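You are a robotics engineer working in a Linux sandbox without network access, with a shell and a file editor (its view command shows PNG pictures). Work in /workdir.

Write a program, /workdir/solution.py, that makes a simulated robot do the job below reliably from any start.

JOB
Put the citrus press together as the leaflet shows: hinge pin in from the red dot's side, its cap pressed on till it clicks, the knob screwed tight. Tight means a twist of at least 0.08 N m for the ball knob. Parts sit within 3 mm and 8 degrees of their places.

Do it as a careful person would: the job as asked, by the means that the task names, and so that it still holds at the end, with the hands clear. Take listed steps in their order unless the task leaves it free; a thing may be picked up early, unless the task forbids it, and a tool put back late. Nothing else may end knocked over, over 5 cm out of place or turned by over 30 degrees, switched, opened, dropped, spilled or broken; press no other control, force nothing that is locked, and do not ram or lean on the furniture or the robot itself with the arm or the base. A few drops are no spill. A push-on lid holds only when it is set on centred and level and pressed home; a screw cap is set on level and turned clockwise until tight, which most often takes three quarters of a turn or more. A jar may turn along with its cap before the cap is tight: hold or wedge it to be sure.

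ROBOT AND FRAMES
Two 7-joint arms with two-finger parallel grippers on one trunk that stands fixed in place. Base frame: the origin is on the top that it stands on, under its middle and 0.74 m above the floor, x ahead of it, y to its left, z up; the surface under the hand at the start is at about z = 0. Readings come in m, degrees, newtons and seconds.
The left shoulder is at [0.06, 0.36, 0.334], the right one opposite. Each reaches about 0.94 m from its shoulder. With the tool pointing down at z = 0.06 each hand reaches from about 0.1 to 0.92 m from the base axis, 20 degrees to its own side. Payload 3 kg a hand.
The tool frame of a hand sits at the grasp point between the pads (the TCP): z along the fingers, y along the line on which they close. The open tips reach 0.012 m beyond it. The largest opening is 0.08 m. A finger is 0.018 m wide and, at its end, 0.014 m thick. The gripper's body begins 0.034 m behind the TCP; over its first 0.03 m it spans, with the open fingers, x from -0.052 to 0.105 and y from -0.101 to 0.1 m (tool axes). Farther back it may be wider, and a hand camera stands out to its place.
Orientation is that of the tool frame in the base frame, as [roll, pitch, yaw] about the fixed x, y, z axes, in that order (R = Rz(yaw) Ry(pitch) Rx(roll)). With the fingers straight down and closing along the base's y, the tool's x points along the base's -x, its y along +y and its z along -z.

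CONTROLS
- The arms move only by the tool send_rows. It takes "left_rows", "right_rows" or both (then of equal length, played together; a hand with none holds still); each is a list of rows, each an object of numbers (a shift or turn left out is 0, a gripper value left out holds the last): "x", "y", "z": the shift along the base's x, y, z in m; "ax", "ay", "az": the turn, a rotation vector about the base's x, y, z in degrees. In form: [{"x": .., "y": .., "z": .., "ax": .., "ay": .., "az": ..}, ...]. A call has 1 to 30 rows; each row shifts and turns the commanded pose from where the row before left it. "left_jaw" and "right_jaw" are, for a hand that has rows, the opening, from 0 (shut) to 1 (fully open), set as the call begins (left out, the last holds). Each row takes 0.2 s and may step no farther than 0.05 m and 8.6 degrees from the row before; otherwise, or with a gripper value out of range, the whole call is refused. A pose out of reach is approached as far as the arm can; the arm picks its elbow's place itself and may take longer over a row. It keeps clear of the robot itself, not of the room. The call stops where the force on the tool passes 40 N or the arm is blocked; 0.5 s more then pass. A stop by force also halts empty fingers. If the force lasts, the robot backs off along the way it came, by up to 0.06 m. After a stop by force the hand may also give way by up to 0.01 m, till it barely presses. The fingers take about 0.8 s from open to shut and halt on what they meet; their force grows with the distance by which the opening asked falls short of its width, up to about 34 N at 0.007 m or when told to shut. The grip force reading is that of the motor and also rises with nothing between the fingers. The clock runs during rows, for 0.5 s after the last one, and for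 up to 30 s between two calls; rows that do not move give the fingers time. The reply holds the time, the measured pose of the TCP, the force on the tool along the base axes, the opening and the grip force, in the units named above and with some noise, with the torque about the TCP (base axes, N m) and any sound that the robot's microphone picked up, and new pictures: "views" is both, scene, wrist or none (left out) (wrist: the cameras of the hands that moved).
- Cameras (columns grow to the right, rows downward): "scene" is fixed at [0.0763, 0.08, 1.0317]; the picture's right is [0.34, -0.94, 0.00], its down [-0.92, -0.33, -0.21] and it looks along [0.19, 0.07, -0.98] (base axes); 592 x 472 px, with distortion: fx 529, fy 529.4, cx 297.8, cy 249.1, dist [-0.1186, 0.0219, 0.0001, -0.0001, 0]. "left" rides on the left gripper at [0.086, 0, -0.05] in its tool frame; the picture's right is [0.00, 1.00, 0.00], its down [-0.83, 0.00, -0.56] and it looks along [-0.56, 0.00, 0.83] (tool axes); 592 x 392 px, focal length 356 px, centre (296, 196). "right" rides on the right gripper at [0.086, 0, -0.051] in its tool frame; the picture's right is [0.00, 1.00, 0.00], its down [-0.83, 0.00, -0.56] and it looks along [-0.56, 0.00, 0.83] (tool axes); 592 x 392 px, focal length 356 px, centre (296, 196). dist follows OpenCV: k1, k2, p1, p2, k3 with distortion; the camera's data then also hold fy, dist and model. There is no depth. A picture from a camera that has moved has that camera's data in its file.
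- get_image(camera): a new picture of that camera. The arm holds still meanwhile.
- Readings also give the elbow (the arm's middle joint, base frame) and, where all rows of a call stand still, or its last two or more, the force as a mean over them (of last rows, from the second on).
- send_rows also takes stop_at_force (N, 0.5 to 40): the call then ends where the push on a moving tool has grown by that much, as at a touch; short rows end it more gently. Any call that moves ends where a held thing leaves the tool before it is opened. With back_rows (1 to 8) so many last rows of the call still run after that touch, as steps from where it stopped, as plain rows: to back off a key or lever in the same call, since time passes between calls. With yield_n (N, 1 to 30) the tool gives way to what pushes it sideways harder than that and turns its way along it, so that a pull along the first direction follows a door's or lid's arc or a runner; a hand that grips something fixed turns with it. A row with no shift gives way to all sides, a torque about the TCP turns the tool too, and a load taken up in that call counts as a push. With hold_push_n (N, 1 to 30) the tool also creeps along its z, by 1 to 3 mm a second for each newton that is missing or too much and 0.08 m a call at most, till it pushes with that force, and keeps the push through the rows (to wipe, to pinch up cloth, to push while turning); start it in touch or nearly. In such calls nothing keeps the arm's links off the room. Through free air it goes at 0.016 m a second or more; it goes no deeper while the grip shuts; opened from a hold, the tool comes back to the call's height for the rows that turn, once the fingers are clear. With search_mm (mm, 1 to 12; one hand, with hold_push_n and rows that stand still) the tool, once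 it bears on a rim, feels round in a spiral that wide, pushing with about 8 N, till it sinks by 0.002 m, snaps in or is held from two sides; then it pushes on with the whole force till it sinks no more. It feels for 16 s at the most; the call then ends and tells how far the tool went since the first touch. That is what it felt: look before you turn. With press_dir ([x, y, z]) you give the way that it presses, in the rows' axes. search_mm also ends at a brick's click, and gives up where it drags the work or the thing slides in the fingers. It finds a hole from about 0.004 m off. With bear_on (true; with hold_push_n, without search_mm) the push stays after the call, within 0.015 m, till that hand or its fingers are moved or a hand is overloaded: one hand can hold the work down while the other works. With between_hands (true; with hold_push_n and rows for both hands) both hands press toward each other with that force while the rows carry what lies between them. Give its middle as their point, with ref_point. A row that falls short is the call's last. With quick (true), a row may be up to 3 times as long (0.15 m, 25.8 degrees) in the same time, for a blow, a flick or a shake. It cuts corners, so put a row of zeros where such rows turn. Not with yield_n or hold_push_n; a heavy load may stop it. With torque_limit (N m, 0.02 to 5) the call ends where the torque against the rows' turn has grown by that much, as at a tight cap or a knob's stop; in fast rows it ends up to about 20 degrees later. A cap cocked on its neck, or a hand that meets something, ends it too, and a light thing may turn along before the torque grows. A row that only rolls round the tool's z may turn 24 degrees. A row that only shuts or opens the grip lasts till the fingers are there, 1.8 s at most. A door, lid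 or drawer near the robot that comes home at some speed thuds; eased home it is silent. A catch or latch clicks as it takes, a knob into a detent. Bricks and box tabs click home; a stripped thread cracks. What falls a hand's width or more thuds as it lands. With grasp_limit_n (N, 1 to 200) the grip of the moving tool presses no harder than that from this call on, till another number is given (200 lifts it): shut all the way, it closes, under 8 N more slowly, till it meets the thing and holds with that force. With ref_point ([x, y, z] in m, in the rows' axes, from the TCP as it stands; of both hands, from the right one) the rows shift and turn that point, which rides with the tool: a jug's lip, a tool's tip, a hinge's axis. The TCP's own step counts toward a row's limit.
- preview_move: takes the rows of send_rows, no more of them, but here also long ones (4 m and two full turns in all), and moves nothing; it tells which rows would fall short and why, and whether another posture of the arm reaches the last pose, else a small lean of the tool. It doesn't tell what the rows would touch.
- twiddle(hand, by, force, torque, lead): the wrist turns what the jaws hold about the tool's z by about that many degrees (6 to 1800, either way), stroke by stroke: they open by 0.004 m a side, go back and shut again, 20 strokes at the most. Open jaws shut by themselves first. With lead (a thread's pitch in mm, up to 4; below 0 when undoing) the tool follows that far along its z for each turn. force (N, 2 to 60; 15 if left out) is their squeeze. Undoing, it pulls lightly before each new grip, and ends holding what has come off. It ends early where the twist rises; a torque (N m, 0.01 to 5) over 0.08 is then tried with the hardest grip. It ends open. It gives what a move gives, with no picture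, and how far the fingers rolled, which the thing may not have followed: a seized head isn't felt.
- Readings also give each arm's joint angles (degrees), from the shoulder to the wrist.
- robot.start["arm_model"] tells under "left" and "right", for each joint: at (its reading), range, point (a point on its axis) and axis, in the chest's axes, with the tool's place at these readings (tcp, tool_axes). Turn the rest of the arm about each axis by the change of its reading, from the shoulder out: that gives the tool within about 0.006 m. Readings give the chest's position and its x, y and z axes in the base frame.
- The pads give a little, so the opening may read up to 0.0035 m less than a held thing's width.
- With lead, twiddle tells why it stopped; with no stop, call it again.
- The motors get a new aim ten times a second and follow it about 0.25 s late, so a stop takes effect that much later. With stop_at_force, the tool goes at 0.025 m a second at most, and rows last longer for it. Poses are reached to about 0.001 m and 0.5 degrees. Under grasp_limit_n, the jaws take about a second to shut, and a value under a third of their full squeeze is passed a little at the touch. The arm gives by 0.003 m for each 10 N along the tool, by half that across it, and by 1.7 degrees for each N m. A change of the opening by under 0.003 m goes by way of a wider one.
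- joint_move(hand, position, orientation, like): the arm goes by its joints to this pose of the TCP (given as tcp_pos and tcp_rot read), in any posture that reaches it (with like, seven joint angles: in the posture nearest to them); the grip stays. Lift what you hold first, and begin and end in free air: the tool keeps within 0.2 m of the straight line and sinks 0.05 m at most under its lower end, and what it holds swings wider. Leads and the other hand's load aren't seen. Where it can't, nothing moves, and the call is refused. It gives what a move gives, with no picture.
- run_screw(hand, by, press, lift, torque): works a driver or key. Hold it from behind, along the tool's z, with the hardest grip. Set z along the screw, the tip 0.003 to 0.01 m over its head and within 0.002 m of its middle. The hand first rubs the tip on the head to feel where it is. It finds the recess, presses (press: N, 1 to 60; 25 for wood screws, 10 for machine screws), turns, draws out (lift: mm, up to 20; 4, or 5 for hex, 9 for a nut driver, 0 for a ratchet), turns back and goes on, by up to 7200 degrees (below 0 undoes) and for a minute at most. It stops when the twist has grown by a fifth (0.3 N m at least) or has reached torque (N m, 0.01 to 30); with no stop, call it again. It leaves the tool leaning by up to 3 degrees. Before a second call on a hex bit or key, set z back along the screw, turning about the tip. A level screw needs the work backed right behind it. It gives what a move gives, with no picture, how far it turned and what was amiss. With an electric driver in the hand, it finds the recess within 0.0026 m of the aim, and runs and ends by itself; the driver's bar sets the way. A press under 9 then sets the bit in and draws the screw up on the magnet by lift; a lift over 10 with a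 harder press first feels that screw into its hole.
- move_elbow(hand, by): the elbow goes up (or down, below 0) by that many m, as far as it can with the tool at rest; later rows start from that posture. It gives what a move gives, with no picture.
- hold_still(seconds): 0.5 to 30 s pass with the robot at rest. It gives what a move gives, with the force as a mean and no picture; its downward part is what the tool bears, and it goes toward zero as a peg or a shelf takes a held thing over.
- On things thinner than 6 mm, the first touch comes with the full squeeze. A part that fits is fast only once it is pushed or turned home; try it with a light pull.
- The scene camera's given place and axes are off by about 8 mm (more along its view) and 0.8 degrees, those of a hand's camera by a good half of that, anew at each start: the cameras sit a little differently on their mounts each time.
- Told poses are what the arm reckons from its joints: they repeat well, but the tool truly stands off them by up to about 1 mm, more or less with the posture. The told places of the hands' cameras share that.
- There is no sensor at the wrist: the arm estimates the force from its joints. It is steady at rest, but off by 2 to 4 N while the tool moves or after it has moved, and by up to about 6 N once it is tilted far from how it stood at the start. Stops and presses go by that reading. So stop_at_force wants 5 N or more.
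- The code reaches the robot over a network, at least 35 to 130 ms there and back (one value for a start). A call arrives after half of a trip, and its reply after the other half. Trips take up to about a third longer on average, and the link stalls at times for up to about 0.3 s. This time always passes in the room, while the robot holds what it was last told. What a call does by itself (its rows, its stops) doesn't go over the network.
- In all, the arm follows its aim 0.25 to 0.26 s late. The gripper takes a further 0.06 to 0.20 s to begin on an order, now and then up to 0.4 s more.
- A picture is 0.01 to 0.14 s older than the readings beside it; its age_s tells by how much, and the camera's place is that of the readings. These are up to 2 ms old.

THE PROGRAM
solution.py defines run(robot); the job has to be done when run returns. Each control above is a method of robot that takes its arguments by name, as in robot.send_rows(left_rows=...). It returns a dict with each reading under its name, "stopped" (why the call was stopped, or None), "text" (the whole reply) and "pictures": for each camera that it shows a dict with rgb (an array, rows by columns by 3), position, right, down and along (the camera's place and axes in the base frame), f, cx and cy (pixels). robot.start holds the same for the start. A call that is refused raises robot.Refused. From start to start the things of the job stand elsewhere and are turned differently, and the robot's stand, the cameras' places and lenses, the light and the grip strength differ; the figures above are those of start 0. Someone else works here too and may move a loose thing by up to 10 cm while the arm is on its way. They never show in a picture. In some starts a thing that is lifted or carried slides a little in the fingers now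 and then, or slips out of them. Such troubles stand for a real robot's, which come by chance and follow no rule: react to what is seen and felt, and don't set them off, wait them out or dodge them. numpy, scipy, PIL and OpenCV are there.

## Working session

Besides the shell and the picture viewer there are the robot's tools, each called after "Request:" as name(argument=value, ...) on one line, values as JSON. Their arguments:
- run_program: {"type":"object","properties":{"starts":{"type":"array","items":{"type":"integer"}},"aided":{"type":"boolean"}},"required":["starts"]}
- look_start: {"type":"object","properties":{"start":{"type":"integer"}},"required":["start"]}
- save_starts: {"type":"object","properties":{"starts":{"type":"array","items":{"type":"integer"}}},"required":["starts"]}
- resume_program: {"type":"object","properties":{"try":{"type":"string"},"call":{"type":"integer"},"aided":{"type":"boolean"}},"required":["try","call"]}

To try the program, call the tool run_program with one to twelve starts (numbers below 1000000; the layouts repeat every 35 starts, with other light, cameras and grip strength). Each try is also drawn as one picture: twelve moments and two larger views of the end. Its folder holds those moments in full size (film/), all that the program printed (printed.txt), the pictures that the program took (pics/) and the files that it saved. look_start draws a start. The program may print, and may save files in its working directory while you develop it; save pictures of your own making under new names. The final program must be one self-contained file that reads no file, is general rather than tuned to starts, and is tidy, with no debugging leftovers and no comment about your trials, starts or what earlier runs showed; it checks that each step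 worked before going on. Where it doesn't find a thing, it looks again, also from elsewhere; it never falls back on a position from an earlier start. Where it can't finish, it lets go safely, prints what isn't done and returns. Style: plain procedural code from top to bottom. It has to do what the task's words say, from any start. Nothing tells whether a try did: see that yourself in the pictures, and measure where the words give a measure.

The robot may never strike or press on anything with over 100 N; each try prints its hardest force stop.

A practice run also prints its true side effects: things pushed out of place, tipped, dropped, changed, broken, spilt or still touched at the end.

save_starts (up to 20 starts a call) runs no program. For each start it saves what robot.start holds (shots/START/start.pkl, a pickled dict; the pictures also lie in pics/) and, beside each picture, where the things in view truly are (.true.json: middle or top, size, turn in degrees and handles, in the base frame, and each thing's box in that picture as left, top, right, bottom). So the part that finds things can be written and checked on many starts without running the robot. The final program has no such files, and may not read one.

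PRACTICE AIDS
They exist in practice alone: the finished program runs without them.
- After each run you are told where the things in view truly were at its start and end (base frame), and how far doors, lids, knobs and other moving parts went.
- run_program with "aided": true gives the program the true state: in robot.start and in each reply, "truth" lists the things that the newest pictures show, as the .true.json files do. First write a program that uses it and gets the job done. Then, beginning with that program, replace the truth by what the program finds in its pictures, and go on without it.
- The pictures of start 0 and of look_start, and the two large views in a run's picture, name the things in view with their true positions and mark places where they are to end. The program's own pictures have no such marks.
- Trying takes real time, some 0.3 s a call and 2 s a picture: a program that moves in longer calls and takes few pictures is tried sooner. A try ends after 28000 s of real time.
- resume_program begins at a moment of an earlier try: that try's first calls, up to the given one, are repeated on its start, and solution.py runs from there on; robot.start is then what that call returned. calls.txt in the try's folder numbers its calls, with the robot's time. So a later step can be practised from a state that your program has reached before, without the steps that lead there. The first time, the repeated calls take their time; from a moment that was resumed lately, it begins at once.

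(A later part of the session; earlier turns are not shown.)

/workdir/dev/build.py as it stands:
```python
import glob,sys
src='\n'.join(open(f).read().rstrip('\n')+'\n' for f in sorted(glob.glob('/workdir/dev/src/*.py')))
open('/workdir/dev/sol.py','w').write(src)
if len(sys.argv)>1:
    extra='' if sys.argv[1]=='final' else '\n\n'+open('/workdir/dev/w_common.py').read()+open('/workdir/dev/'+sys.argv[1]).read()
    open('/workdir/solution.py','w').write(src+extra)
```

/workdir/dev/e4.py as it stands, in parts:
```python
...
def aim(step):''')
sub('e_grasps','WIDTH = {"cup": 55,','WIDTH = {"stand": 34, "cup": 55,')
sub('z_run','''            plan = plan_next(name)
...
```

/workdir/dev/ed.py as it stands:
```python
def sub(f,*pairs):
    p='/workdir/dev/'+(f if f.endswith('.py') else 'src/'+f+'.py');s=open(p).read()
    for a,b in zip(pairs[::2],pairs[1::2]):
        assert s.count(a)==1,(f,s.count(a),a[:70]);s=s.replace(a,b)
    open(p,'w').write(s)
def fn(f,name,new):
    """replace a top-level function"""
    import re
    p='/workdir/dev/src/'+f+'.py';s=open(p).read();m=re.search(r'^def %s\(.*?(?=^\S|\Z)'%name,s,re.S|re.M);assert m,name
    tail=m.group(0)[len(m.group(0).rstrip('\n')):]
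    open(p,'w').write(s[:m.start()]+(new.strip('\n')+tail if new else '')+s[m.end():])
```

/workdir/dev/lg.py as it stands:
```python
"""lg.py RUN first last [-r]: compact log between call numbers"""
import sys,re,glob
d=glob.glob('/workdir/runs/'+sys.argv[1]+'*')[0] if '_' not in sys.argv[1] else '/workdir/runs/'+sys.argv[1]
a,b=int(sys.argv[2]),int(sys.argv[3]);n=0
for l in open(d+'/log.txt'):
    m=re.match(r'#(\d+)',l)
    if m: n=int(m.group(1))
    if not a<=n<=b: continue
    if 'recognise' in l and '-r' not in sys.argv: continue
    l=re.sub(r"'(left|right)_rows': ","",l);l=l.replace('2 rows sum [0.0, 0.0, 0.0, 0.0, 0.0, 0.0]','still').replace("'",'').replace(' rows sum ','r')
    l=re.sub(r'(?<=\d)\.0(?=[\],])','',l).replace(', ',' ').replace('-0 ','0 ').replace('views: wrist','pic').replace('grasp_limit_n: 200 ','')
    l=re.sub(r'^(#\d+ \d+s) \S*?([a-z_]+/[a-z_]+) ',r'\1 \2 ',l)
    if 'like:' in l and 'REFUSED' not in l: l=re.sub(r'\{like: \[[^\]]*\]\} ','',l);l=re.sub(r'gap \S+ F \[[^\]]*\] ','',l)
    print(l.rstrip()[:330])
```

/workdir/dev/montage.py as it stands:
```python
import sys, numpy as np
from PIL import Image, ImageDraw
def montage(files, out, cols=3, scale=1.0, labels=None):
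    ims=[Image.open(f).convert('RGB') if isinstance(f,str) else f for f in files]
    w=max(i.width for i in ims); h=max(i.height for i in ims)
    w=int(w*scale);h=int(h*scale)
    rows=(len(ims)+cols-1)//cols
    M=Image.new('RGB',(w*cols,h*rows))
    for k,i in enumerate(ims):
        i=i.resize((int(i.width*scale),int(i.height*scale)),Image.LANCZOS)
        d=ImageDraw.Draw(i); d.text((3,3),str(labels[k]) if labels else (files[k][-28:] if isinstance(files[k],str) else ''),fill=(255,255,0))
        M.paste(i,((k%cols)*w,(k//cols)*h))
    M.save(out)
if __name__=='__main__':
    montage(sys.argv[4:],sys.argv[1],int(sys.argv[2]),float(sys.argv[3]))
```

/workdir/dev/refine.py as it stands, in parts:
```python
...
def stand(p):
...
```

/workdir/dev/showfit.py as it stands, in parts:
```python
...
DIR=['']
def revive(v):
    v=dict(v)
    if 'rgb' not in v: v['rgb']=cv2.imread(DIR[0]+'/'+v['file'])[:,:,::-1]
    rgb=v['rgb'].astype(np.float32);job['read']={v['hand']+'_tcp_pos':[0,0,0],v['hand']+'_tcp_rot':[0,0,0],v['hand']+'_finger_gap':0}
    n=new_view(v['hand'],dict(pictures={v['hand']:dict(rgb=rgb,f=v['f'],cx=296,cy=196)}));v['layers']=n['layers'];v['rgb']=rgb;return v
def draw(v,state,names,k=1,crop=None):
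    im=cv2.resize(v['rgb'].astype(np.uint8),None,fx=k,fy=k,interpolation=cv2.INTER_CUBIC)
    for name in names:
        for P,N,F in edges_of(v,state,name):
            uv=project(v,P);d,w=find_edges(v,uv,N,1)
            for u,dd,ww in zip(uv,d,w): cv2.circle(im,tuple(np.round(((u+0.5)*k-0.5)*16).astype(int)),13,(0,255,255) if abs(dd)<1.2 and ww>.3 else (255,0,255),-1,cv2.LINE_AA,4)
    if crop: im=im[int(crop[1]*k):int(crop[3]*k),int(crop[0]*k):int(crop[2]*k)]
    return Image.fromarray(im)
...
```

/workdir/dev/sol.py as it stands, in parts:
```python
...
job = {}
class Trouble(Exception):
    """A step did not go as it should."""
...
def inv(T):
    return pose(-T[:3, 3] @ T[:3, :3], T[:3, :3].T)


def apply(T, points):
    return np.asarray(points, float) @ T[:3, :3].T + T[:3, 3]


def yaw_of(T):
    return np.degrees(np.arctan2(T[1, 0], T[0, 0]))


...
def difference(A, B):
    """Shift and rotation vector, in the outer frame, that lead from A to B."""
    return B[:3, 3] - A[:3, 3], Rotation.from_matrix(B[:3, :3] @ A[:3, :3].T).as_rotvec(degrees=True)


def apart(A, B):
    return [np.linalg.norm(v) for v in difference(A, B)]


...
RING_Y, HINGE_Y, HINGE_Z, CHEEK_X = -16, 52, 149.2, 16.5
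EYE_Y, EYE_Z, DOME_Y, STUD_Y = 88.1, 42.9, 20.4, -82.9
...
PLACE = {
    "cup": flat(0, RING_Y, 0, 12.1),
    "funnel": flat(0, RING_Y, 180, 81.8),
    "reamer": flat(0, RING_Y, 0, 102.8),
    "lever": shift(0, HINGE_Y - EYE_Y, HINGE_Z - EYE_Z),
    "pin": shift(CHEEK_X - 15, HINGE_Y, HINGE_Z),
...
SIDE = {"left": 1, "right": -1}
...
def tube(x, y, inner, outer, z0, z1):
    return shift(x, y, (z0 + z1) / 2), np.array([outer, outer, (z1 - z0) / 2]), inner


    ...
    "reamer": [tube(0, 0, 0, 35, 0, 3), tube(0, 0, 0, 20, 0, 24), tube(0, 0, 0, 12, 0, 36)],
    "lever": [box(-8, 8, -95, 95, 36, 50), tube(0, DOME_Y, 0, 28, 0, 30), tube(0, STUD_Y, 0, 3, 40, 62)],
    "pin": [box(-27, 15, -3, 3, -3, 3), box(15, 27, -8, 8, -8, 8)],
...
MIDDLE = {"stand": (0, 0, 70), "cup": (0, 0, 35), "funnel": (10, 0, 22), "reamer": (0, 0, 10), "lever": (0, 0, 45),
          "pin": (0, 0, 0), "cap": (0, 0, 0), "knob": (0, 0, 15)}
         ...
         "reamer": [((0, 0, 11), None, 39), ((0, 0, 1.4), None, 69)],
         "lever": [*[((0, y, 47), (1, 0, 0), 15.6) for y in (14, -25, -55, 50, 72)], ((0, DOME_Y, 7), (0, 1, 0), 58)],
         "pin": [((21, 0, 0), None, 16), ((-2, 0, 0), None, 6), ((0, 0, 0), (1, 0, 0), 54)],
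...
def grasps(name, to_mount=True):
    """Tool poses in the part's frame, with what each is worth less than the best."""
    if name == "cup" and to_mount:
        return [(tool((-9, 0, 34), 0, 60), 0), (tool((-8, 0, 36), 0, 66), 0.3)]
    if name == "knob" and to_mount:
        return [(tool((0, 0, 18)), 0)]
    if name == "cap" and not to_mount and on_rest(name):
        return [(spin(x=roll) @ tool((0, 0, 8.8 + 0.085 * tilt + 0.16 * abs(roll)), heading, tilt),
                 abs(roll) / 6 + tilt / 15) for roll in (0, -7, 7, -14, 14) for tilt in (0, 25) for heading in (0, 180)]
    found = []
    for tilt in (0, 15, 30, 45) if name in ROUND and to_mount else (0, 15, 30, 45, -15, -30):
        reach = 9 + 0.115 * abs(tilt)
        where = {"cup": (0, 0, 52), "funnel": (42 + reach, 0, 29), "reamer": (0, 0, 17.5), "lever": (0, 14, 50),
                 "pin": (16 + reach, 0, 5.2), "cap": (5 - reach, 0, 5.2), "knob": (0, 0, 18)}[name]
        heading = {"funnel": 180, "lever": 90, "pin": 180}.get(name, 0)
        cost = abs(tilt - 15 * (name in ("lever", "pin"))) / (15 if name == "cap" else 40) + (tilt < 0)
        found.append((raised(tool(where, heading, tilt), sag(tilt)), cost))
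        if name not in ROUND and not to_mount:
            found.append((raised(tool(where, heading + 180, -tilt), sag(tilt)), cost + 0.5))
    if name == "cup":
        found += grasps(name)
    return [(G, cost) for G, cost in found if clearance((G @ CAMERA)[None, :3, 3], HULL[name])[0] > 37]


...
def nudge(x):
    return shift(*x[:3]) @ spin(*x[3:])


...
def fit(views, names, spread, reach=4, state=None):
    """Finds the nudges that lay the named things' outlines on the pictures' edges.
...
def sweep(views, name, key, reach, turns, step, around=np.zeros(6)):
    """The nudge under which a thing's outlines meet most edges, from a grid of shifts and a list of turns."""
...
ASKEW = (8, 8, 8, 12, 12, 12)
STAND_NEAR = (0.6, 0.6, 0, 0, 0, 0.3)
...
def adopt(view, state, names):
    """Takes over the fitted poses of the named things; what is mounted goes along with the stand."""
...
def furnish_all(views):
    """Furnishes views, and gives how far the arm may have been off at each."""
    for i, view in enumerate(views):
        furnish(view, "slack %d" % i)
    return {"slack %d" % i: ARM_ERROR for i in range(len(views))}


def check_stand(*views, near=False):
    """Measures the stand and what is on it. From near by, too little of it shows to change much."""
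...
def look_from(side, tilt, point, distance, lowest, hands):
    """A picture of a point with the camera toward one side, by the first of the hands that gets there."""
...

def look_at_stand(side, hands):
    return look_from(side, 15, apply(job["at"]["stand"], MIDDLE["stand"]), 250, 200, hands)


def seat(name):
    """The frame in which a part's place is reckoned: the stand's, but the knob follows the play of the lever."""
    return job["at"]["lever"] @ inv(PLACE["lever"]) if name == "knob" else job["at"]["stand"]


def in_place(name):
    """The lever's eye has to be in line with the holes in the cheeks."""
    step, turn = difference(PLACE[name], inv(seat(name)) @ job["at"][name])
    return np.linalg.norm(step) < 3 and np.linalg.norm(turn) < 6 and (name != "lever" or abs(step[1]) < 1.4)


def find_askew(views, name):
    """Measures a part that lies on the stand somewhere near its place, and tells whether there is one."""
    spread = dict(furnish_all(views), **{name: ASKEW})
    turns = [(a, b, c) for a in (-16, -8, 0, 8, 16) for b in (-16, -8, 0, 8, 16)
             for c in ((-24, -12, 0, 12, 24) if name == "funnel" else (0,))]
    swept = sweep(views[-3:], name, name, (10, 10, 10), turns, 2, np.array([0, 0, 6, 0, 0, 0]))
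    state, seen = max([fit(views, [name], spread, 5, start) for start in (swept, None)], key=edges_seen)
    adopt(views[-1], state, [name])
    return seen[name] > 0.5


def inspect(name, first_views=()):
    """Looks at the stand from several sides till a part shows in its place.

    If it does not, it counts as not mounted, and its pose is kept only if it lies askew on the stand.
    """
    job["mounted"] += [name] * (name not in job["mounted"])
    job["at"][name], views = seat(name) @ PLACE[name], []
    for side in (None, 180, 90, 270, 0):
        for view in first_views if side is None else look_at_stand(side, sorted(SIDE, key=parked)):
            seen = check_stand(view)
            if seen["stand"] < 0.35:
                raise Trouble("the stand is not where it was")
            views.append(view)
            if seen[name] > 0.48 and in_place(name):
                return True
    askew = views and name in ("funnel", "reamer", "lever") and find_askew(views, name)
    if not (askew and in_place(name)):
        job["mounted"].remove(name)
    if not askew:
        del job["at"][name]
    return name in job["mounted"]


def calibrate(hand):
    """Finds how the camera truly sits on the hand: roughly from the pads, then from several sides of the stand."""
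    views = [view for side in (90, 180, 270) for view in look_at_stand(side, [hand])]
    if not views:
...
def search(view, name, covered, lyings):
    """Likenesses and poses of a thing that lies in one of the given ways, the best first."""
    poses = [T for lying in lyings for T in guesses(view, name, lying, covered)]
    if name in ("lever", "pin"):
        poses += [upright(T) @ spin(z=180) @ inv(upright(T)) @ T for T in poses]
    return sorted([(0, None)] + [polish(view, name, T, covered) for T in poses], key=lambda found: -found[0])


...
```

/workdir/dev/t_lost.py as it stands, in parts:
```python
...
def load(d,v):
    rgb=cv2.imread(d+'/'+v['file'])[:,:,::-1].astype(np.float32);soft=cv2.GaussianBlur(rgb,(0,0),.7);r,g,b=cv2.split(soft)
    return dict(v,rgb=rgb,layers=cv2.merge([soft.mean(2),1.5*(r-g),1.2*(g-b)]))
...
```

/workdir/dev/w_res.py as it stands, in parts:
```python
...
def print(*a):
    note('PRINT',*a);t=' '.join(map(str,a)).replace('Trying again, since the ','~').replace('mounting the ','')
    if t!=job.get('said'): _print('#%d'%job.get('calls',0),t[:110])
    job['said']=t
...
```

```bash
cd /workdir/dev; python3 lg.py 047_start35 232 258 | cut -c1-200 | grep -v "swing/\|check_grip"; python3 lg.py 047_start35 385 404 | cut -c1-250 | grep -v "swing/\|check_grip"; ls ../runs/047_start35/v_* | sed 's/.*v_//; s/.png//' | sort -n | awk '$1>205 && $1<415' | tr '\n' ' '
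```

```text
#234 476s glide/hop l -> [354.6 172.4 239.8] J [57 -17 -27 147 -1 68 65]
#235 477s look_at_load/look l {still pic} -> [354.6 172.5 239.6] gap 14.8 F [1.2 0.9 1.1]
   FIT96 check_stand {stand: [0.18 -0.43 0 0 0 -0.26] funnel: [-0.29 -0.71 0.02 0.07 0 0.32] reamer: [-0.03 0.12 0 0 0 -0] lever: [0.33 -0.44 -0.05 0.47 0.3 -1.97]} {stand: 0.76 cup: 0 funnel: 0.83 re
#236 480s mount/move l {4r[60.3 44.2 -31.2 -2.7 4 0.9]} -> [414.8 217 208.1] gap 14.8 F [1.5 1.3 1.4]
#237 481s look_at_load/look l {still pic} -> [414.8 217 208.2] gap 14.8 F [1.9 1.1 1.9]
   FIT100 check_stand {stand: [0.02 -0.01 0 0 0 0.22] funnel: [0.1 -0.67 0.02 0.05 0 -0.15] reamer: [-0.08 0.78 -0.02 0.01 0.01 0] lever: [0.28 0.38 0.02 -0.01 -0.03 0.9]} {stand: 0.72 cup: 0 funnel: 
#238 483s push_pin_in/move l {3r[-10.8 10.4 -53.2 0 0 0.2]} -> [404 227.3 155.3] gap 14.8 F [1.2 1 1.1]
#239 484s look_at_load/look l {still pic} -> [403.9 227.2 155.4] gap 14.8 F [1.2 1.3 1]
   FIT104 check_stand {stand: [-0.03 -0.04 0 0 0 0.04] funnel: [0.05 -0.64 0.01 0.04 -0.01 0.25] reamer: [-0.07 0.8 -0.02 0.01 0.02 0] lever: [0.61 0.97 0.05 0.05 -0.52 0.89]} {stand: 0.73 cup: 0 funn
#240 487s push_pin_in/move l {3r[-4.3 -2.7 -0.3 -0.1 0 0]} -> [400.1 224.8 155.1] gap 14.8 F [0.4 0.4 1.3]
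#241 488s look_at_load/look l {still pic} -> [400 224.8 154.9] gap 14.8 F [0.5 0.5 1.3]
   FIT108 check_stand {stand: [0.08 0.03 0 0 0 -0.08] funnel: [-0.04 -0.54 0.02 0.05 -0.01 0.16] reamer: [0.05 0.78 -0.02 0 0.02 0] lever: [-0.12 0.49 0.15 0.1 0.18 0.27]} {stand: 0.62 cup: 0 funnel: 
#242 489s push_pin_in/move l {1r[-1.6 -1 0 0 0.1 -0.1]} -> [398.1 223.7 154.7] gap 14.8 F [1.7 1.7 2.1]
#243 490s push_pin_in/look l {still pic} -> [398.1 223.8 154.7] gap 14.8 F [2 1.6 2.3]
   FIT109 check_stand {stand: [-0.07 -0.01 0 0 0 -0] funnel: [-0.02 -0.72 0.03 0.07 0 0.08] reamer: [0.09 0.78 -0.02 0 0.02 0] lever: [-0.06 0.02 0.14 0.16 0.16 0.02]} {stand: 0.56 cup: 0 funnel: 0.86
#244 492s push_pin_in/move l {4r[-5.3 -3.2 0.2 0.1 0.1 0]} -> [392.7 220 155.3] gap 14.8 F [1.1 1.4 1.4]
#245 494s push_pin_in/look l {still pic} -> [392.7 220.1 155.2] gap 14.8 F [1.3 1.7 0.7]
   FIT110 check_stand {stand: [0.03 -0.03 0 0 0 0.02] funnel: [0.03 -0.89 0 0.11 0.01 0.14] reamer: [0.22 0.65 0.01 -0.01 -0.01 -0] lever: [-0.16 0.47 0.3 0.56 -0.06 -0.69]} {stand: 0.61 cup: 0 funnel
#246 495s push_pin_in/move l {3r[-5 -2.9 0.4 -0.1 0 0]} -> [387.8 217.2 155.6] gap 14.8 F [0.9 0.2 0.2]
#247 496s push_pin_in/look l {still pic} -> [388 217.2 155.5] gap 14.8 F [1.5 -0.3 0.7]
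   FIT111 check_stand {stand: [0 -0.14 0 0 0 0.08] funnel: [0.05 -0.95 -0.03 0.1 0.05 0.16] reamer: [-0.24 0.43 0 0 0 0] lever: [0.7 0.74 0.08 0.16 0.21 0.14]} {stand: 0.69 cup: 0 funnel: 0.87 reamer:
#248 498s push_pin_in/move l {4r[-5.1 -3.2 -0.2 -0.1 0.1 0.1]} -> [383.3 214.5 155] gap 14.8 F [1.3 1 0.6]
#249 499s push_pin_in/look l {still pic} -> [383.3 214.6 154.9] gap 14.8 F [1.3 0.7 1]
   FIT112 check_stand {stand: [0.13 0.08 0 0 0 0.08] funnel: [0.09 -0.97 0.01 0.12 0.05 -0.13] reamer: [-0.27 1 -0.02 -0.01 -0.02 -0] lever: [0.55 0.68 0.07 0.02 -1.17 0.17]} {stand: 0.71 cup: 0 funne
#250 502s push_pin_in/move l {5r[-7.8 -4.4 0.2 0.1 -0.1 0.1]} -> [375.1 209.8 155.1] gap 14.8 F [0.6 1.1 1.4]
#251 503s push_pin_in/look l {still pic} -> [375.2 209.9 155.2] gap 14.8 F [1 1.9 1.3]
   FIT113 check_stand {stand: [-0.04 0.07 0 0 0 -0.07] funnel: [-0.11 -0.84 0.04 0.11 0.06 0.06] reamer: [0.01 0.63 -0.01 0 -0.01 -0] lever: [-0.04 0.29 0.11 0.14 0.51 -0.44]} {stand: 0.67 cup: 0 funn
#252 505s push_pin_in/move l {5r[-7 -3.9 0.1 0 0 0]} -> [367.7 205.9 155.3] gap 14.8 F [1.1 1.2 0.5]
#253 506s push_pin_in/look l {still pic} -> [367.9 206.1 155.3] gap 14.8 F [1.6 1.4 0.5]
   FIT114 check_stand {stand: [-0.14 0 0 0 0 -0.01] funnel: [-0.12 -0.89 0.03 0.12 0.04 0.06] reamer: [0.06 0.55 -0.01 0 -0.01 -0] lever: [0.99 -0.15 0.15 0.22 0.34 -0.44]} {stand: 0.68 cup: 0 funnel:
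#254 508s push_pin_in/move l {4r[-6.6 -4 0 0 -0.1 0]} -> [361.4 202.2 155.7] gap 14.8 F [1.2 0.9 1.3]
#255 510s push_pin_in/look l {still pic} -> [361.6 202.3 155.6] gap 14.8 F [1.4 0.7 1.4]
   FIT115 check_stand {stand: [-0.03 -0.02 0 0 0 -0.09] funnel: [-0.08 -0.92 0 0.1 -0.01 0.05] reamer: [-0.03 0.18 0 0 0 -0] lever: [0.54 -0.26 0.2 0.37 0.68 -1.11]} {stand: 0.66 cup: 0 funnel: 0.8 re
#256 512s let_go/jaws l {still left_jaw: 0.34750000000000003} -> [361.6 202.3 155.6] gap 27.9 F [1.2 0.8 1.9]
#257 516s back_out/move l {18r[-6.7 -29.4 84.1 2.8 -4.3 -1.2]} -> [354.9 172.8 239.9] gap 27.9 F [2.1 0.6 1.4]
#258 517s mount/look l {still pic} -> [355.1 172.9 239.7] gap 27.9 F [2.1 0.3 1.4]
   FIT116 check_stand {stand: [0.36 0.42 0 0 0 -0.18] funnel: [-0.27 -0.72 0.02 0.08 0 0.34] reamer: [-0.07 0.14 0 0 0 -0] lever: [0.43 0.01 0 0.01 0.14 -2.09] pin: [0.86 0 0 0 0 -0.01]} {stand: 0.74 
  >> inspect pin True [[0.9 0 0] [0 0 -0]] cpu 1
== advance cap checkpoint 258
#385 764s glide/hop l -> [303.9 -69.6 153.7] J [36 6 23 147 -5 15 -26]
#387 768s look_at_load/look l {still pic} -> [421.3 62.5 246.9] gap 26.5 F [1.4 -0.2 0.1]
   FIT163 check_stand {stand: [-0.59 -0.51 0 0 0 2.16] funnel: [-0.09 -0.38 -0.01 0.02 0.01 -2.16] reamer: [0.01 -0.15 0 0 0 -0] lever: [-0.29 0 0 0 0.07 0.43]} {stand: 0.76 cup: 0 funnel: 0.85 reamer: 0.43 lever: 0.55 pin: 0 cap: 0 points: 394.54}
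#388 770s mount/move l {2r[4.2 -19.4 -18.7 -0.1 0.3 2.3]} -> [425.8 43 228.9] gap 26.5 F [1.1 -0.7 0.3]
#389 771s look_at_load/look l {still pic} -> [425.7 43.1 228.7] gap 26.5 F [0.8 -0.8 0.2]
   FIT167 check_stand {stand: [0.07 -0.12 0 0 0 -0.11] funnel: [-0.09 -0.42 0 0.02 -0.01 -2.03] reamer: [0 0.01 0 0 0 -0] lever: [-0.27 0.01 -0.01 0 0.06 0.3]} {stand: 0.64 cup: 0 funnel: 0.91 reamer: 0.53 lever: 0.51 pin: 0 cap: 0 points: 353.18}
#390 772s lower_in/move l {2r[-0.3 -0.3 -42.4 -0.1 0 -0.1]} -> [425.5 42.4 185.9] gap 26.3 F [0.3 0.3 0.7]
#391 773s look_at_load/look l {still pic} -> [425.2 42.4 185.7] gap 26.3 F [0.7 0.8 0.7]
   FIT171 check_stand {stand: [-0.05 -0.04 0 0 0 0.06] funnel: [0.03 -0.46 0.01 0.05 -0.02 -2.22] reamer: [-0.01 -0.1 0 0 0 0] lever: [-0.02 0 -0.01 0.01 -0.07 1.19]} {stand: 0.66 cup: 0 funnel: 0.86 reamer: 0.28 lever: 0.39 pin: 0 cap: 0 points: 387
#392 775s lower_in/move l {1r[1.2 0.7 -0.3 0 0 1]} -> [426.5 43.2 185.9] gap 26.3 F [0.7 0.1 0.9]
#393 776s look_at_load/look l {still pic} -> [426.4 43.2 185.8] gap 26.3 F [0.6 0.2 0.9]
   FIT175 check_stand {stand: [-0.07 0.05 0 0 0 0.05] funnel: [0.05 -0.52 0.02 0.05 -0.03 -2.35] reamer: [-0.01 -0.09 0 0 0 -0] lever: [-0.12 -0.02 0 0.01 0.03 1.23]} {stand: 0.68 cup: 0 funnel: 0.86 reamer: 0.28 lever: 0.39 pin: 0 cap: 0 points: 390
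#394 778s lower_in/feel l {3r[0 0.1 -6 -0.1 -0.1 0.1] stop_at_force: 10} -> [426.2 43.3 180] gap 26.3 F [1 -0.6 0.8]
#395 780s lower_in/move l {2r[-1.4 -0.8 0.1 0 0 -1.3]} -> [424.7 42.7 179.4] gap 26.3 F [1.5 0.7 0.6]
#396 781s let_go/jaws l {still left_jaw: 0.49124999999999996} -> [424.7 42.7 179.4] gap 39.3 F [1.3 0.6 0]  heard: thud
#397 785s mount/screw_knob l {by: 1080 force: 15 torque: 0.16 lead: 1.0} -> [424.6 42.7 179.1] gap 0.0 F [1.4 0.9 0.6] the jaws are shut and hold nothing fingers rolled: 0.0 strokes: 0 stopped: the jaws are shut and hold nothing
#398 787s mount/screw_knob l {by: 1080 force: 15 torque: 0.16 lead: 1.0} -> [424.6 42.7 179.2] gap 0.0 F [1.2 0.7 0.6] the jaws are shut and hold nothing fingers rolled: 0.0 strokes: 0 stopped: the jaws are shut and hold nothing
#399 789s mount/screw_knob l {by: 1080 force: 15 torque: 0.16 lead: 1.0} -> [424.6 42.7 179.2] gap 0.0 F [1.2 0.5 1.1] the jaws are shut and hold nothing fingers rolled: 0.0 strokes: 0 stopped: the jaws are shut and hold nothing
#400 791s mount/screw_knob l {by: 1080 force: 15 torque: 0.16 lead: 1.0} -> [424.6 42.7 179.2] gap 0.0 F [1.4 0.1 1] the jaws are shut and hold nothing fingers rolled: 0.0 strokes: 0 stopped: the jaws are shut and hold nothing
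#401 793s mount/screw_knob l {by: 1080 force: 15 torque: 0.16 lead: 1.0} -> [424.6 42.7 179.2] gap 0.0 F [1.5 -0.2 1.1] the jaws are shut and hold nothing fingers rolled: 0.0 strokes: 0 stopped: the jaws are shut and hold nothing
#402 795s back_out/move l {4r[0 0 55 0 0 0]} -> [424.9 42.5 234.8] gap 0.0 F [0.8 0.7 -0.4]
#403 796s mount/look l {still pic} -> [425 42.4 234.6] gap 0.0 F [0.9 0.8 0]
   FIT176 check_stand {stand: [0.97 0.19 0 0 0 -2.05] funnel: [0.04 -0.35 0 0.02 0.01 -0.04] reamer: [0.16 0.12 0 0 0 0] lever: [0.12 -0.01 0 0 0.01 -0.14] knob: [0 -0.03 0.19 0.01 -0.03 0]} {stand: 0.7 cup: 0 funnel: 0.91 reamer: 0.64 lever: 0.09 pi
209 212 221 223 229 235 237 239 241 243 245 247 249 251 253 255 258 261 271 273 279 283 292 295 298 301 304 306 310 318 323 325 331 338 340 342 348 364 370 374 376 382 387 389 391 393 403 405 407 409 412 
```

```bash
cd /workdir/dev; python3 montage.py m1.png 3 1 ../runs/047_start35/v_{241,249,255,348,387,393,403,405,409}.png
```

```text
(no output)
```

View /workdir/dev/m1.png

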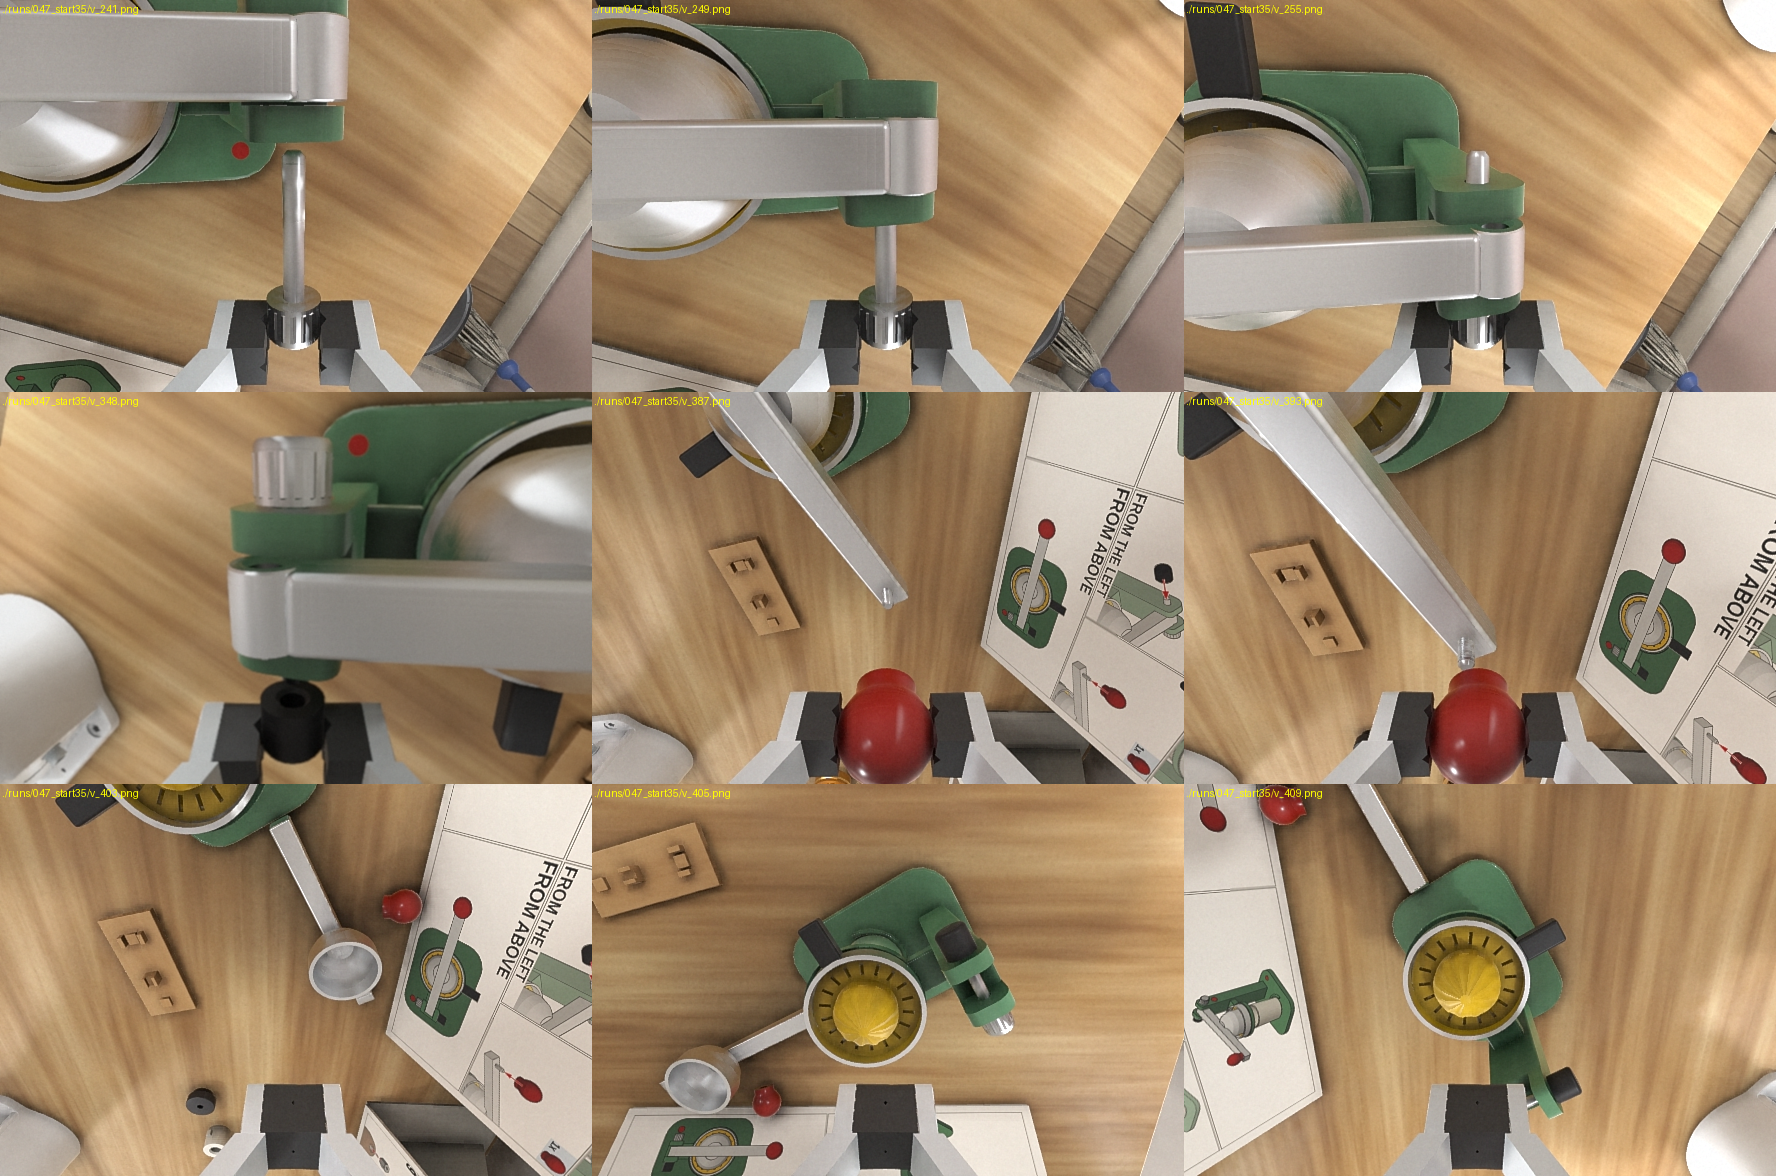

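```bash
cd /workdir/dev; python3 showfit.py 047_start35 1 69 76 80 83 87 96
```

```text
(no output)
```

View /workdir/dev/m1.png

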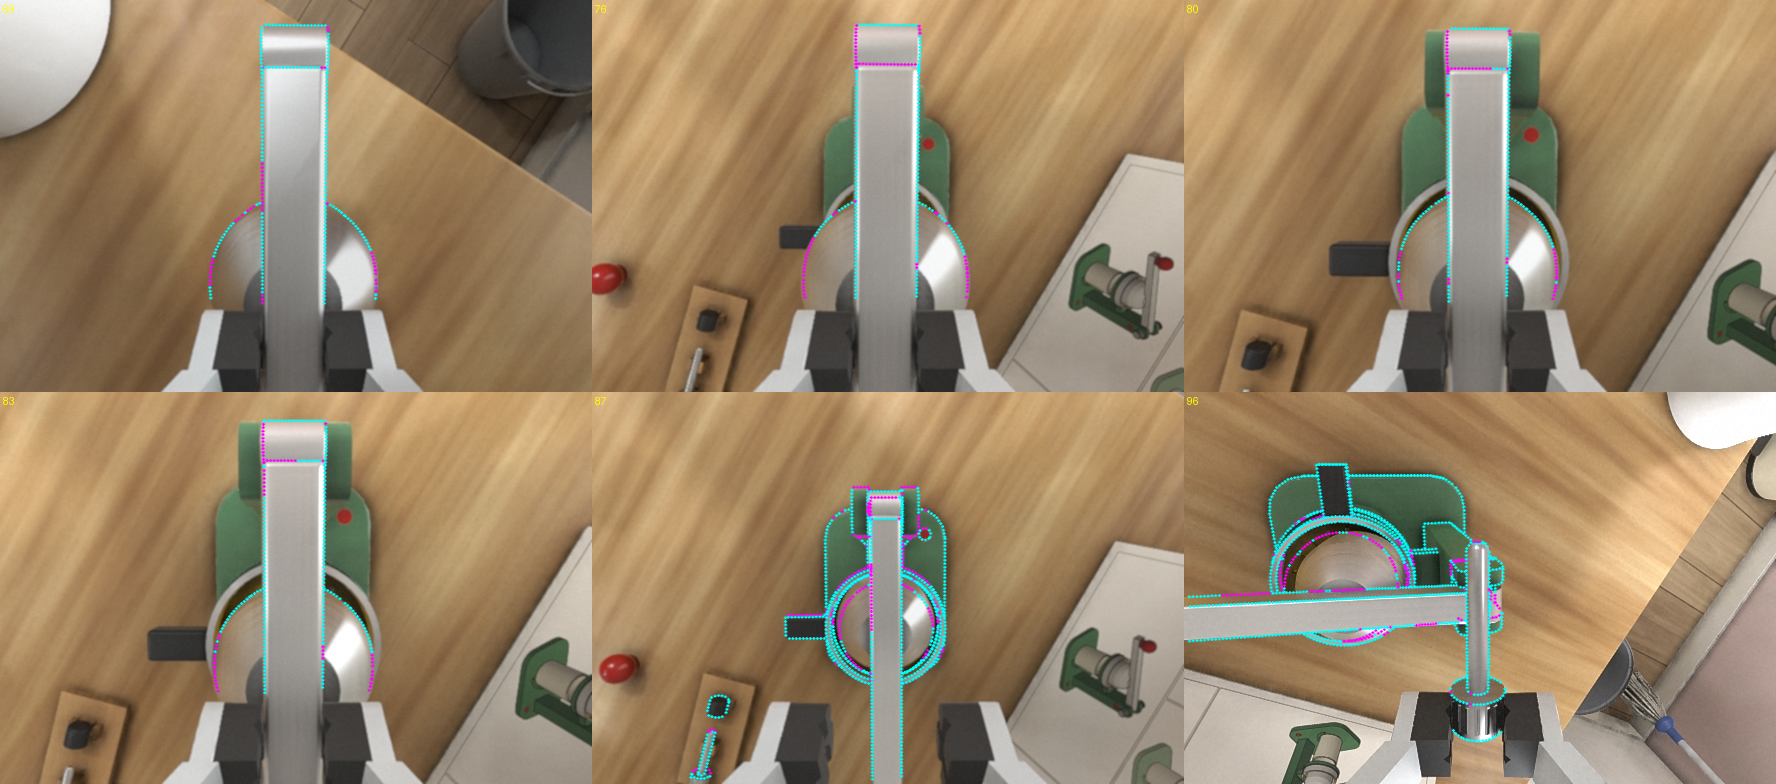

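```bash
cd /workdir/dev; python3 - <<'E'
import pickle,showfit
from showfit import *
ims=[]
def add(run,ig,istand,crop):
    DIR[0]='/workdir/runs/'+run;F=pickle.load(open(DIR[0]+'/fits.pkl','rb'))
    views,names,spread,w,s0,(st,seen)=F[istand];v=revive(views[0])
    ims.append(draw(v,st,['stand','lever'],4,crop))
add('047_start35',83,86,(225,10,365,130));add('047_start35',83,87,(225,70,365,190))
import re
for s in (36,38,40,42):
    L=open('/workdir/runs/047_start%d/log.txt'%s).read().split('\n')
    k=[i for i,l in enumerate(L) if 'inspect lever' in l][0];j=max(i for i in range(k) if 'lower_in/feel' in L[i])
    n=int(re.search(r'FIT(\d+)',L[j-1]).group(1));add('047_start%d'%s,0,n,(225,10,365,130))
montage(ims,'m1.png',3,1,['35 before','35 after','36','38','40','42'])
E
```

```text
(no output)
```

View /workdir/dev/m1.png

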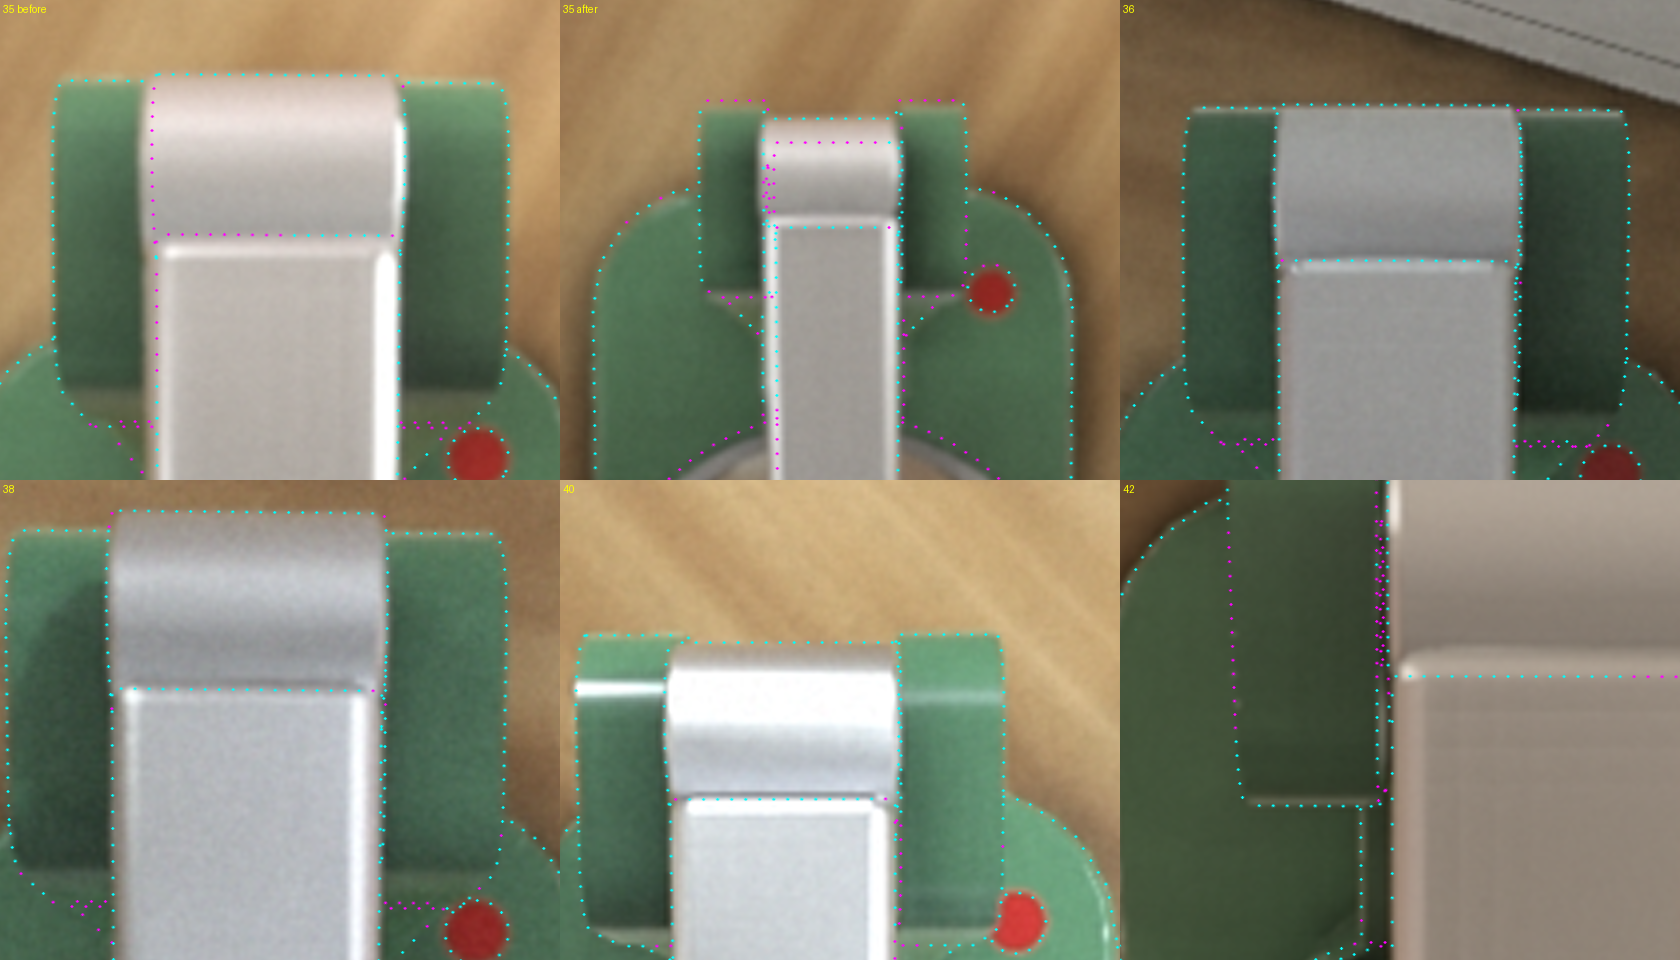

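```bash
cd /workdir/dev; cp -r src /tmp/src_047; python3 - <<'E'
from ed import *
sub('e_grasps','"lever": (0, 14, 50),','"lever": (0, 48, 48.5),',
    'for y in (14, -25, -55, 50, 72)','for y in (-8, -30, -55, 48, 70)')
sub('d_plan','tube(0, DOME_Y, 0, 28, 0, 30), tube(0, STUD_Y, 0, 3, 40, 62)],','tube(0, DOME_Y, 0, 28, 0, 30), tube(0, DOME_Y, 0, 14, 30, 41),\n              tube(0, STUD_Y, 0, 3, 40, 62)],')
fn('h_see','look_at_stand','''
def look_at_stand(side, hands, tilt=15):
    return look_from(side, tilt, apply(job["at"]["stand"], MIDDLE["stand"]), 250, 200, hands)
''')
fn('h_see','in_place','''
def in_place(name):
    """The lever's eye has to be in line with the holes in the cheeks."""
    T = inv(seat(name)) @ job["at"][name]
    length, angle = apart(PLACE[name], T)
    _, y, z = apply(T, (0, EYE_Y, EYE_Z)) - (0, HINGE_Y, HINGE_Z)
    return length < 3 and angle < 6 and (name != "lever" or abs(y) < 1.5 and abs(z) < 2.5)
''')
fn('h_see','find_askew','''
def find_askew(views, name):
    """Measures a part that lies on the stand somewhere near its place, and tells whether there is one."""
    spread = dict(furnish_all(views), stand=STAND_NEAR, **{name: ASKEW})
    turns = [(a, b, c) for a in range(-16, 17, 2 if name == "lever" else 8) for b in range(-16, 17, 8)
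             for c in (range(-24, 25, 12) if name == "funnel" else (0,))]
    starts = [{name: (0, y, 0, 0, 0, 0)} for y in (0, -4.5, 4.5)]
    starts.append(sweep(views[-3:], name, name, (10, 10, 10), turns, 2, np.array([0, 0, 6, 0, 0, 0])))
    state, seen = max([fit(views, ["stand", name], spread, 5, start) for start in starts], key=edges_seen)
    adopt(views[-1], state, ["stand"])
    return seen[name] > 0.5
''')
fn('h_see','inspect','''
def inspect(name, first_views=()):
    """Looks at the stand from several sides till a part shows in its place. The lever always takes two views.

    If it does not show, it counts as not mounted, and its pose is kept only if it lies askew on the stand.
    """
    job["mounted"] += [name] * (name not in job["mounted"])
    job["at"][name], views = seat(name) @ PLACE[name], []
    across = [(yaw_of(job["at"]["stand"]) + turn, -10) for turn in (0, 180)] * (name == "lever")
    for side, tilt in [(None, 0), *across, (180, 15), (90, 15), (270, 15), (0, 15)]:
        for view in first_views if side is None else look_at_stand(side, sorted(SIDE, key=parked), tilt):
            seen = check_stand(view)
            if seen["stand"] < 0.35:
                raise Trouble("the stand is not where it was")
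            views.append(view)
            if name != "lever" and seen[name] > 0.48 and in_place(name):
                return True
        if name == "lever" and len(views) > 1:
            break
    askew = views and name in ("funnel", "reamer", "lever") and find_askew(views, name)
    if not (askew and in_place(name)):
        job["mounted"].remove(name)
    if not askew:
        del job["at"][name]
    return name in job["mounted"]
''')
E
python3 build.py
cat > t_lev2.py <<'E'
import sys,pickle,re,time
import sol,showfit
from sol import *
for run in sys.argv[1:]:
    d='/workdir/runs/'+run;showfit.DIR[0]=d;F=pickle.load(open(d+'/fits.pkl','rb'))
    L=open(d+'/log.txt').read().split('\n')
    ks=[i for i,l in enumerate(L) if 'inspect lever True' in l]
    if not ks: continue
    k=ks[0];a=int(re.search(r'FIT(\d+)',L[k-1]).group(1))
    nxt=[int(re.search(r'FIT(\d+)',l).group(1)) for l in L[k:] if 'check_stand' in l and 'lever:' in l]
    if not nxt: continue
    b=nxt[0];V=[showfit.revive(F[i][0][0]) for i in (a,b)]
    job.clear();job.update(mounted=['stand','cup','funnel','reamer','lever'],held=None,holder=None,eye={})
    for v in V: job['eye'][v['hand']]=v['things'][0][1][1]
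    ch=[c for n,c in V[0]['things'] if n=='stand'][0];S=ch[4]@nudge(F[a][5][0]['stand'])
    job['at']={'stand':S,**{n:S@PLACE[n] for n in job['mounted'][1:]}}
    if apart(S,[c for n,c in V[1]['things'] if n=='stand'][0][4])[0]>5: print(run,'stand moved');continue
    for v in V: check_stand(v)
    res=[];f0=fit
    def f(*a,**k):
        r=f0(*a,**k);res.append((round(float(r[0]['lever'][1]),1),round(float(r[1]['lever']),2)));return r
    sol.fit=f;t=time.process_time();ok=find_askew(V,'lever');sol.fit=f0
    T=inv(job['at']['stand'])@job['at']['lever']
    print(run,ok,in_place('lever'),'eye',np.round(apply(T,(0,EYE_Y,EYE_Z))-(0,HINGE_Y,HINGE_Z),1),'turn',np.round(difference(PLACE['lever'],T)[1],1),res,'cpu %.0f'%(time.process_time()-t),flush=True)
E
(python3 t_lev2.py 047_start{41,39,35,32,36} $(cd ../runs; ls -d 041_*) > o1.txt 2>&1 &  python3 t_lev2.py 047_start{38,40,42,43,44,45} $(cd ../runs; ls -d 040_* | head -6) > o2.txt 2>&1; wait); cat o1.txt o2.txt
```

```text
(no output)
```

```bash
cd /workdir/dev; grep -n "check_stand" ../runs/047_start32/log.txt | grep lever | head -2 | cut -c1-300; sed -i "s/'lever:' in l/\"'lever': [\" in l/" t_lev2.py
(python3 t_lev2.py 047_start{41,39,35,32,36} $(cd ../runs; ls -d 041_*) > o1.txt 2>&1 &  python3 t_lev2.py 047_start{38,40,42,43,44,45} $(cd ../runs; ls -d 040_* | head -6) > o2.txt 2>&1; wait); cat o1.txt o2.txt
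```

```text
603:   FIT111 check_stand {'stand': [-0.21, -0.11, -0.0, -0.0, -0.0, -0.01], 'funnel': [0.26, -0.01, -0.01, 0.01, 0.04, -0.75], 'reamer': [0.0, 0.13, -0.0, 0.0, -0.0, -0.0], 'lever': [0.3, 0.09, -0.01, 0.15, -0.26, 0.1]} {'stand': 0.82, 'cup': 0.0, 'funnel': 0.89, 'reamer': 0.7, 'lever': 0.69, 'poin
644:   FIT120 check_stand {'stand': [-0.49, 1.81, -0.0, 0.0, 0.0, -0.18], 'cup': [0.67, 0.06, 0.0, -0.0, 0.0, 0.0], 'funnel': [0.26, 0.28, -0.0, -0.03, 0.03, -0.69], 'reamer': [-0.08, -0.01, -0.0, 0.0, -0.0, 0.0], 'lever': [-0.19, -0.31, -0.11, 0.1, 0.02, -0.07]} {'stand': 0.72, 'cup': 0.95, 'funnel
047_start41 True False eye [-0.4  3.7  1.3] turn [1.  0.1 0.7] [(1.1, 0.66), (-4.1, 0.62), (4.4, 0.72), (4.4, 0.72)] cpu 18
047_start39 True False eye [-0.2  4.5 -0.2] turn [ 0.2 -0.1  0.3] [(0.2, 0.62), (-6.1, 0.59), (4.6, 0.7), (4.6, 0.7)] cpu 15
047_start35 True False eye [-0.5  1.5 12.6] turn [7.5 0.1 0.5] [(2.3, 0.67), (-1.5, 0.63), (7.8, 0.76), (7.8, 0.77)] cpu 17
047_start32 True True eye [-0.1 -0.6 -0. ] turn [0.4 0.1 0.2] [(-0.4, 0.71), (-0.4, 0.71), (2.8, 0.64), (-0.4, 0.71)] cpu 19
047_start36 True True eye [ 0.1  1.  -0.3] turn [-0.1  0.1 -0.5] [(1.0, 0.79), (0.3, 0.78), (1.0, 0.79), (1.0, 0.79)] cpu 12
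041_start29 True True eye [-0.1 -1.   0.1] turn [0.2 0.1 0.3] [(-0.8, 0.71), (-0.8, 0.71), (5.0, 0.62), (-0.8, 0.71)] cpu 17
041_start30 True True eye [ 0.9 -0.3 -1. ] turn [ 0.2  0.5 -0.2] [(-0.2, 0.73), (-3.6, 0.65), (4.7, 0.65), (-0.2, 0.73)] cpu 12
041_start31 True True eye [-0.5 -0.2 -0. ] turn [ 0.2  0.1 -0.6] [(-0.1, 0.76), (-2.5, 0.65), (4.7, 0.65), (-0.1, 0.76)] cpu 12
041_start33 True True eye [-0.2 -0.4  0.4] turn [ 0.3 -0.2 -0.1] [(-0.2, 0.76), (-4.0, 0.68), (4.7, 0.68), (-0.2, 0.76)] cpu 11
047_start38 True True eye [-0.   1.  -0.2] turn [ 1.  -2.   0.2] [(2.2, 0.7), (-4.2, 0.67), (3.2, 0.66), (1.7, 0.7)] cpu 22
047_start40 True True eye [-0.2  1.2 -0.3] turn [ 0.   0.1 -0.3] [(1.2, 0.73), (-3.6, 0.63), (3.4, 0.64), (1.2, 0.73)] cpu 15
047_start42 True False eye [-0.3  4.   0.3] turn [0.4 0.8 0.1] [(0.9, 0.79), (-1.4, 0.69), (4.3, 0.7), (0.9, 0.79)] cpu 20
047_start43 True False eye [ 0.2  4.  -0.1] turn [ 0.8  1.  -0.1] [(1.0, 0.79), (-2.4, 0.67), (4.6, 0.72), (1.0, 0.79)] cpu 18
047_start44 True True eye [0.4 0.7 0.8] turn [ 0.4 -0.2 -0. ] [(1.0, 0.67), (-4.3, 0.65), (4.8, 0.64), (1.0, 0.67)] cpu 17
047_start45 True True eye [ 0.1 -0.3  2.2] turn [ 1.2 -0.1 -0.3] [(0.4, 0.61), (0.7, 0.57), (0.6, 0.5), (0.5, 0.63)] cpu 14
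```

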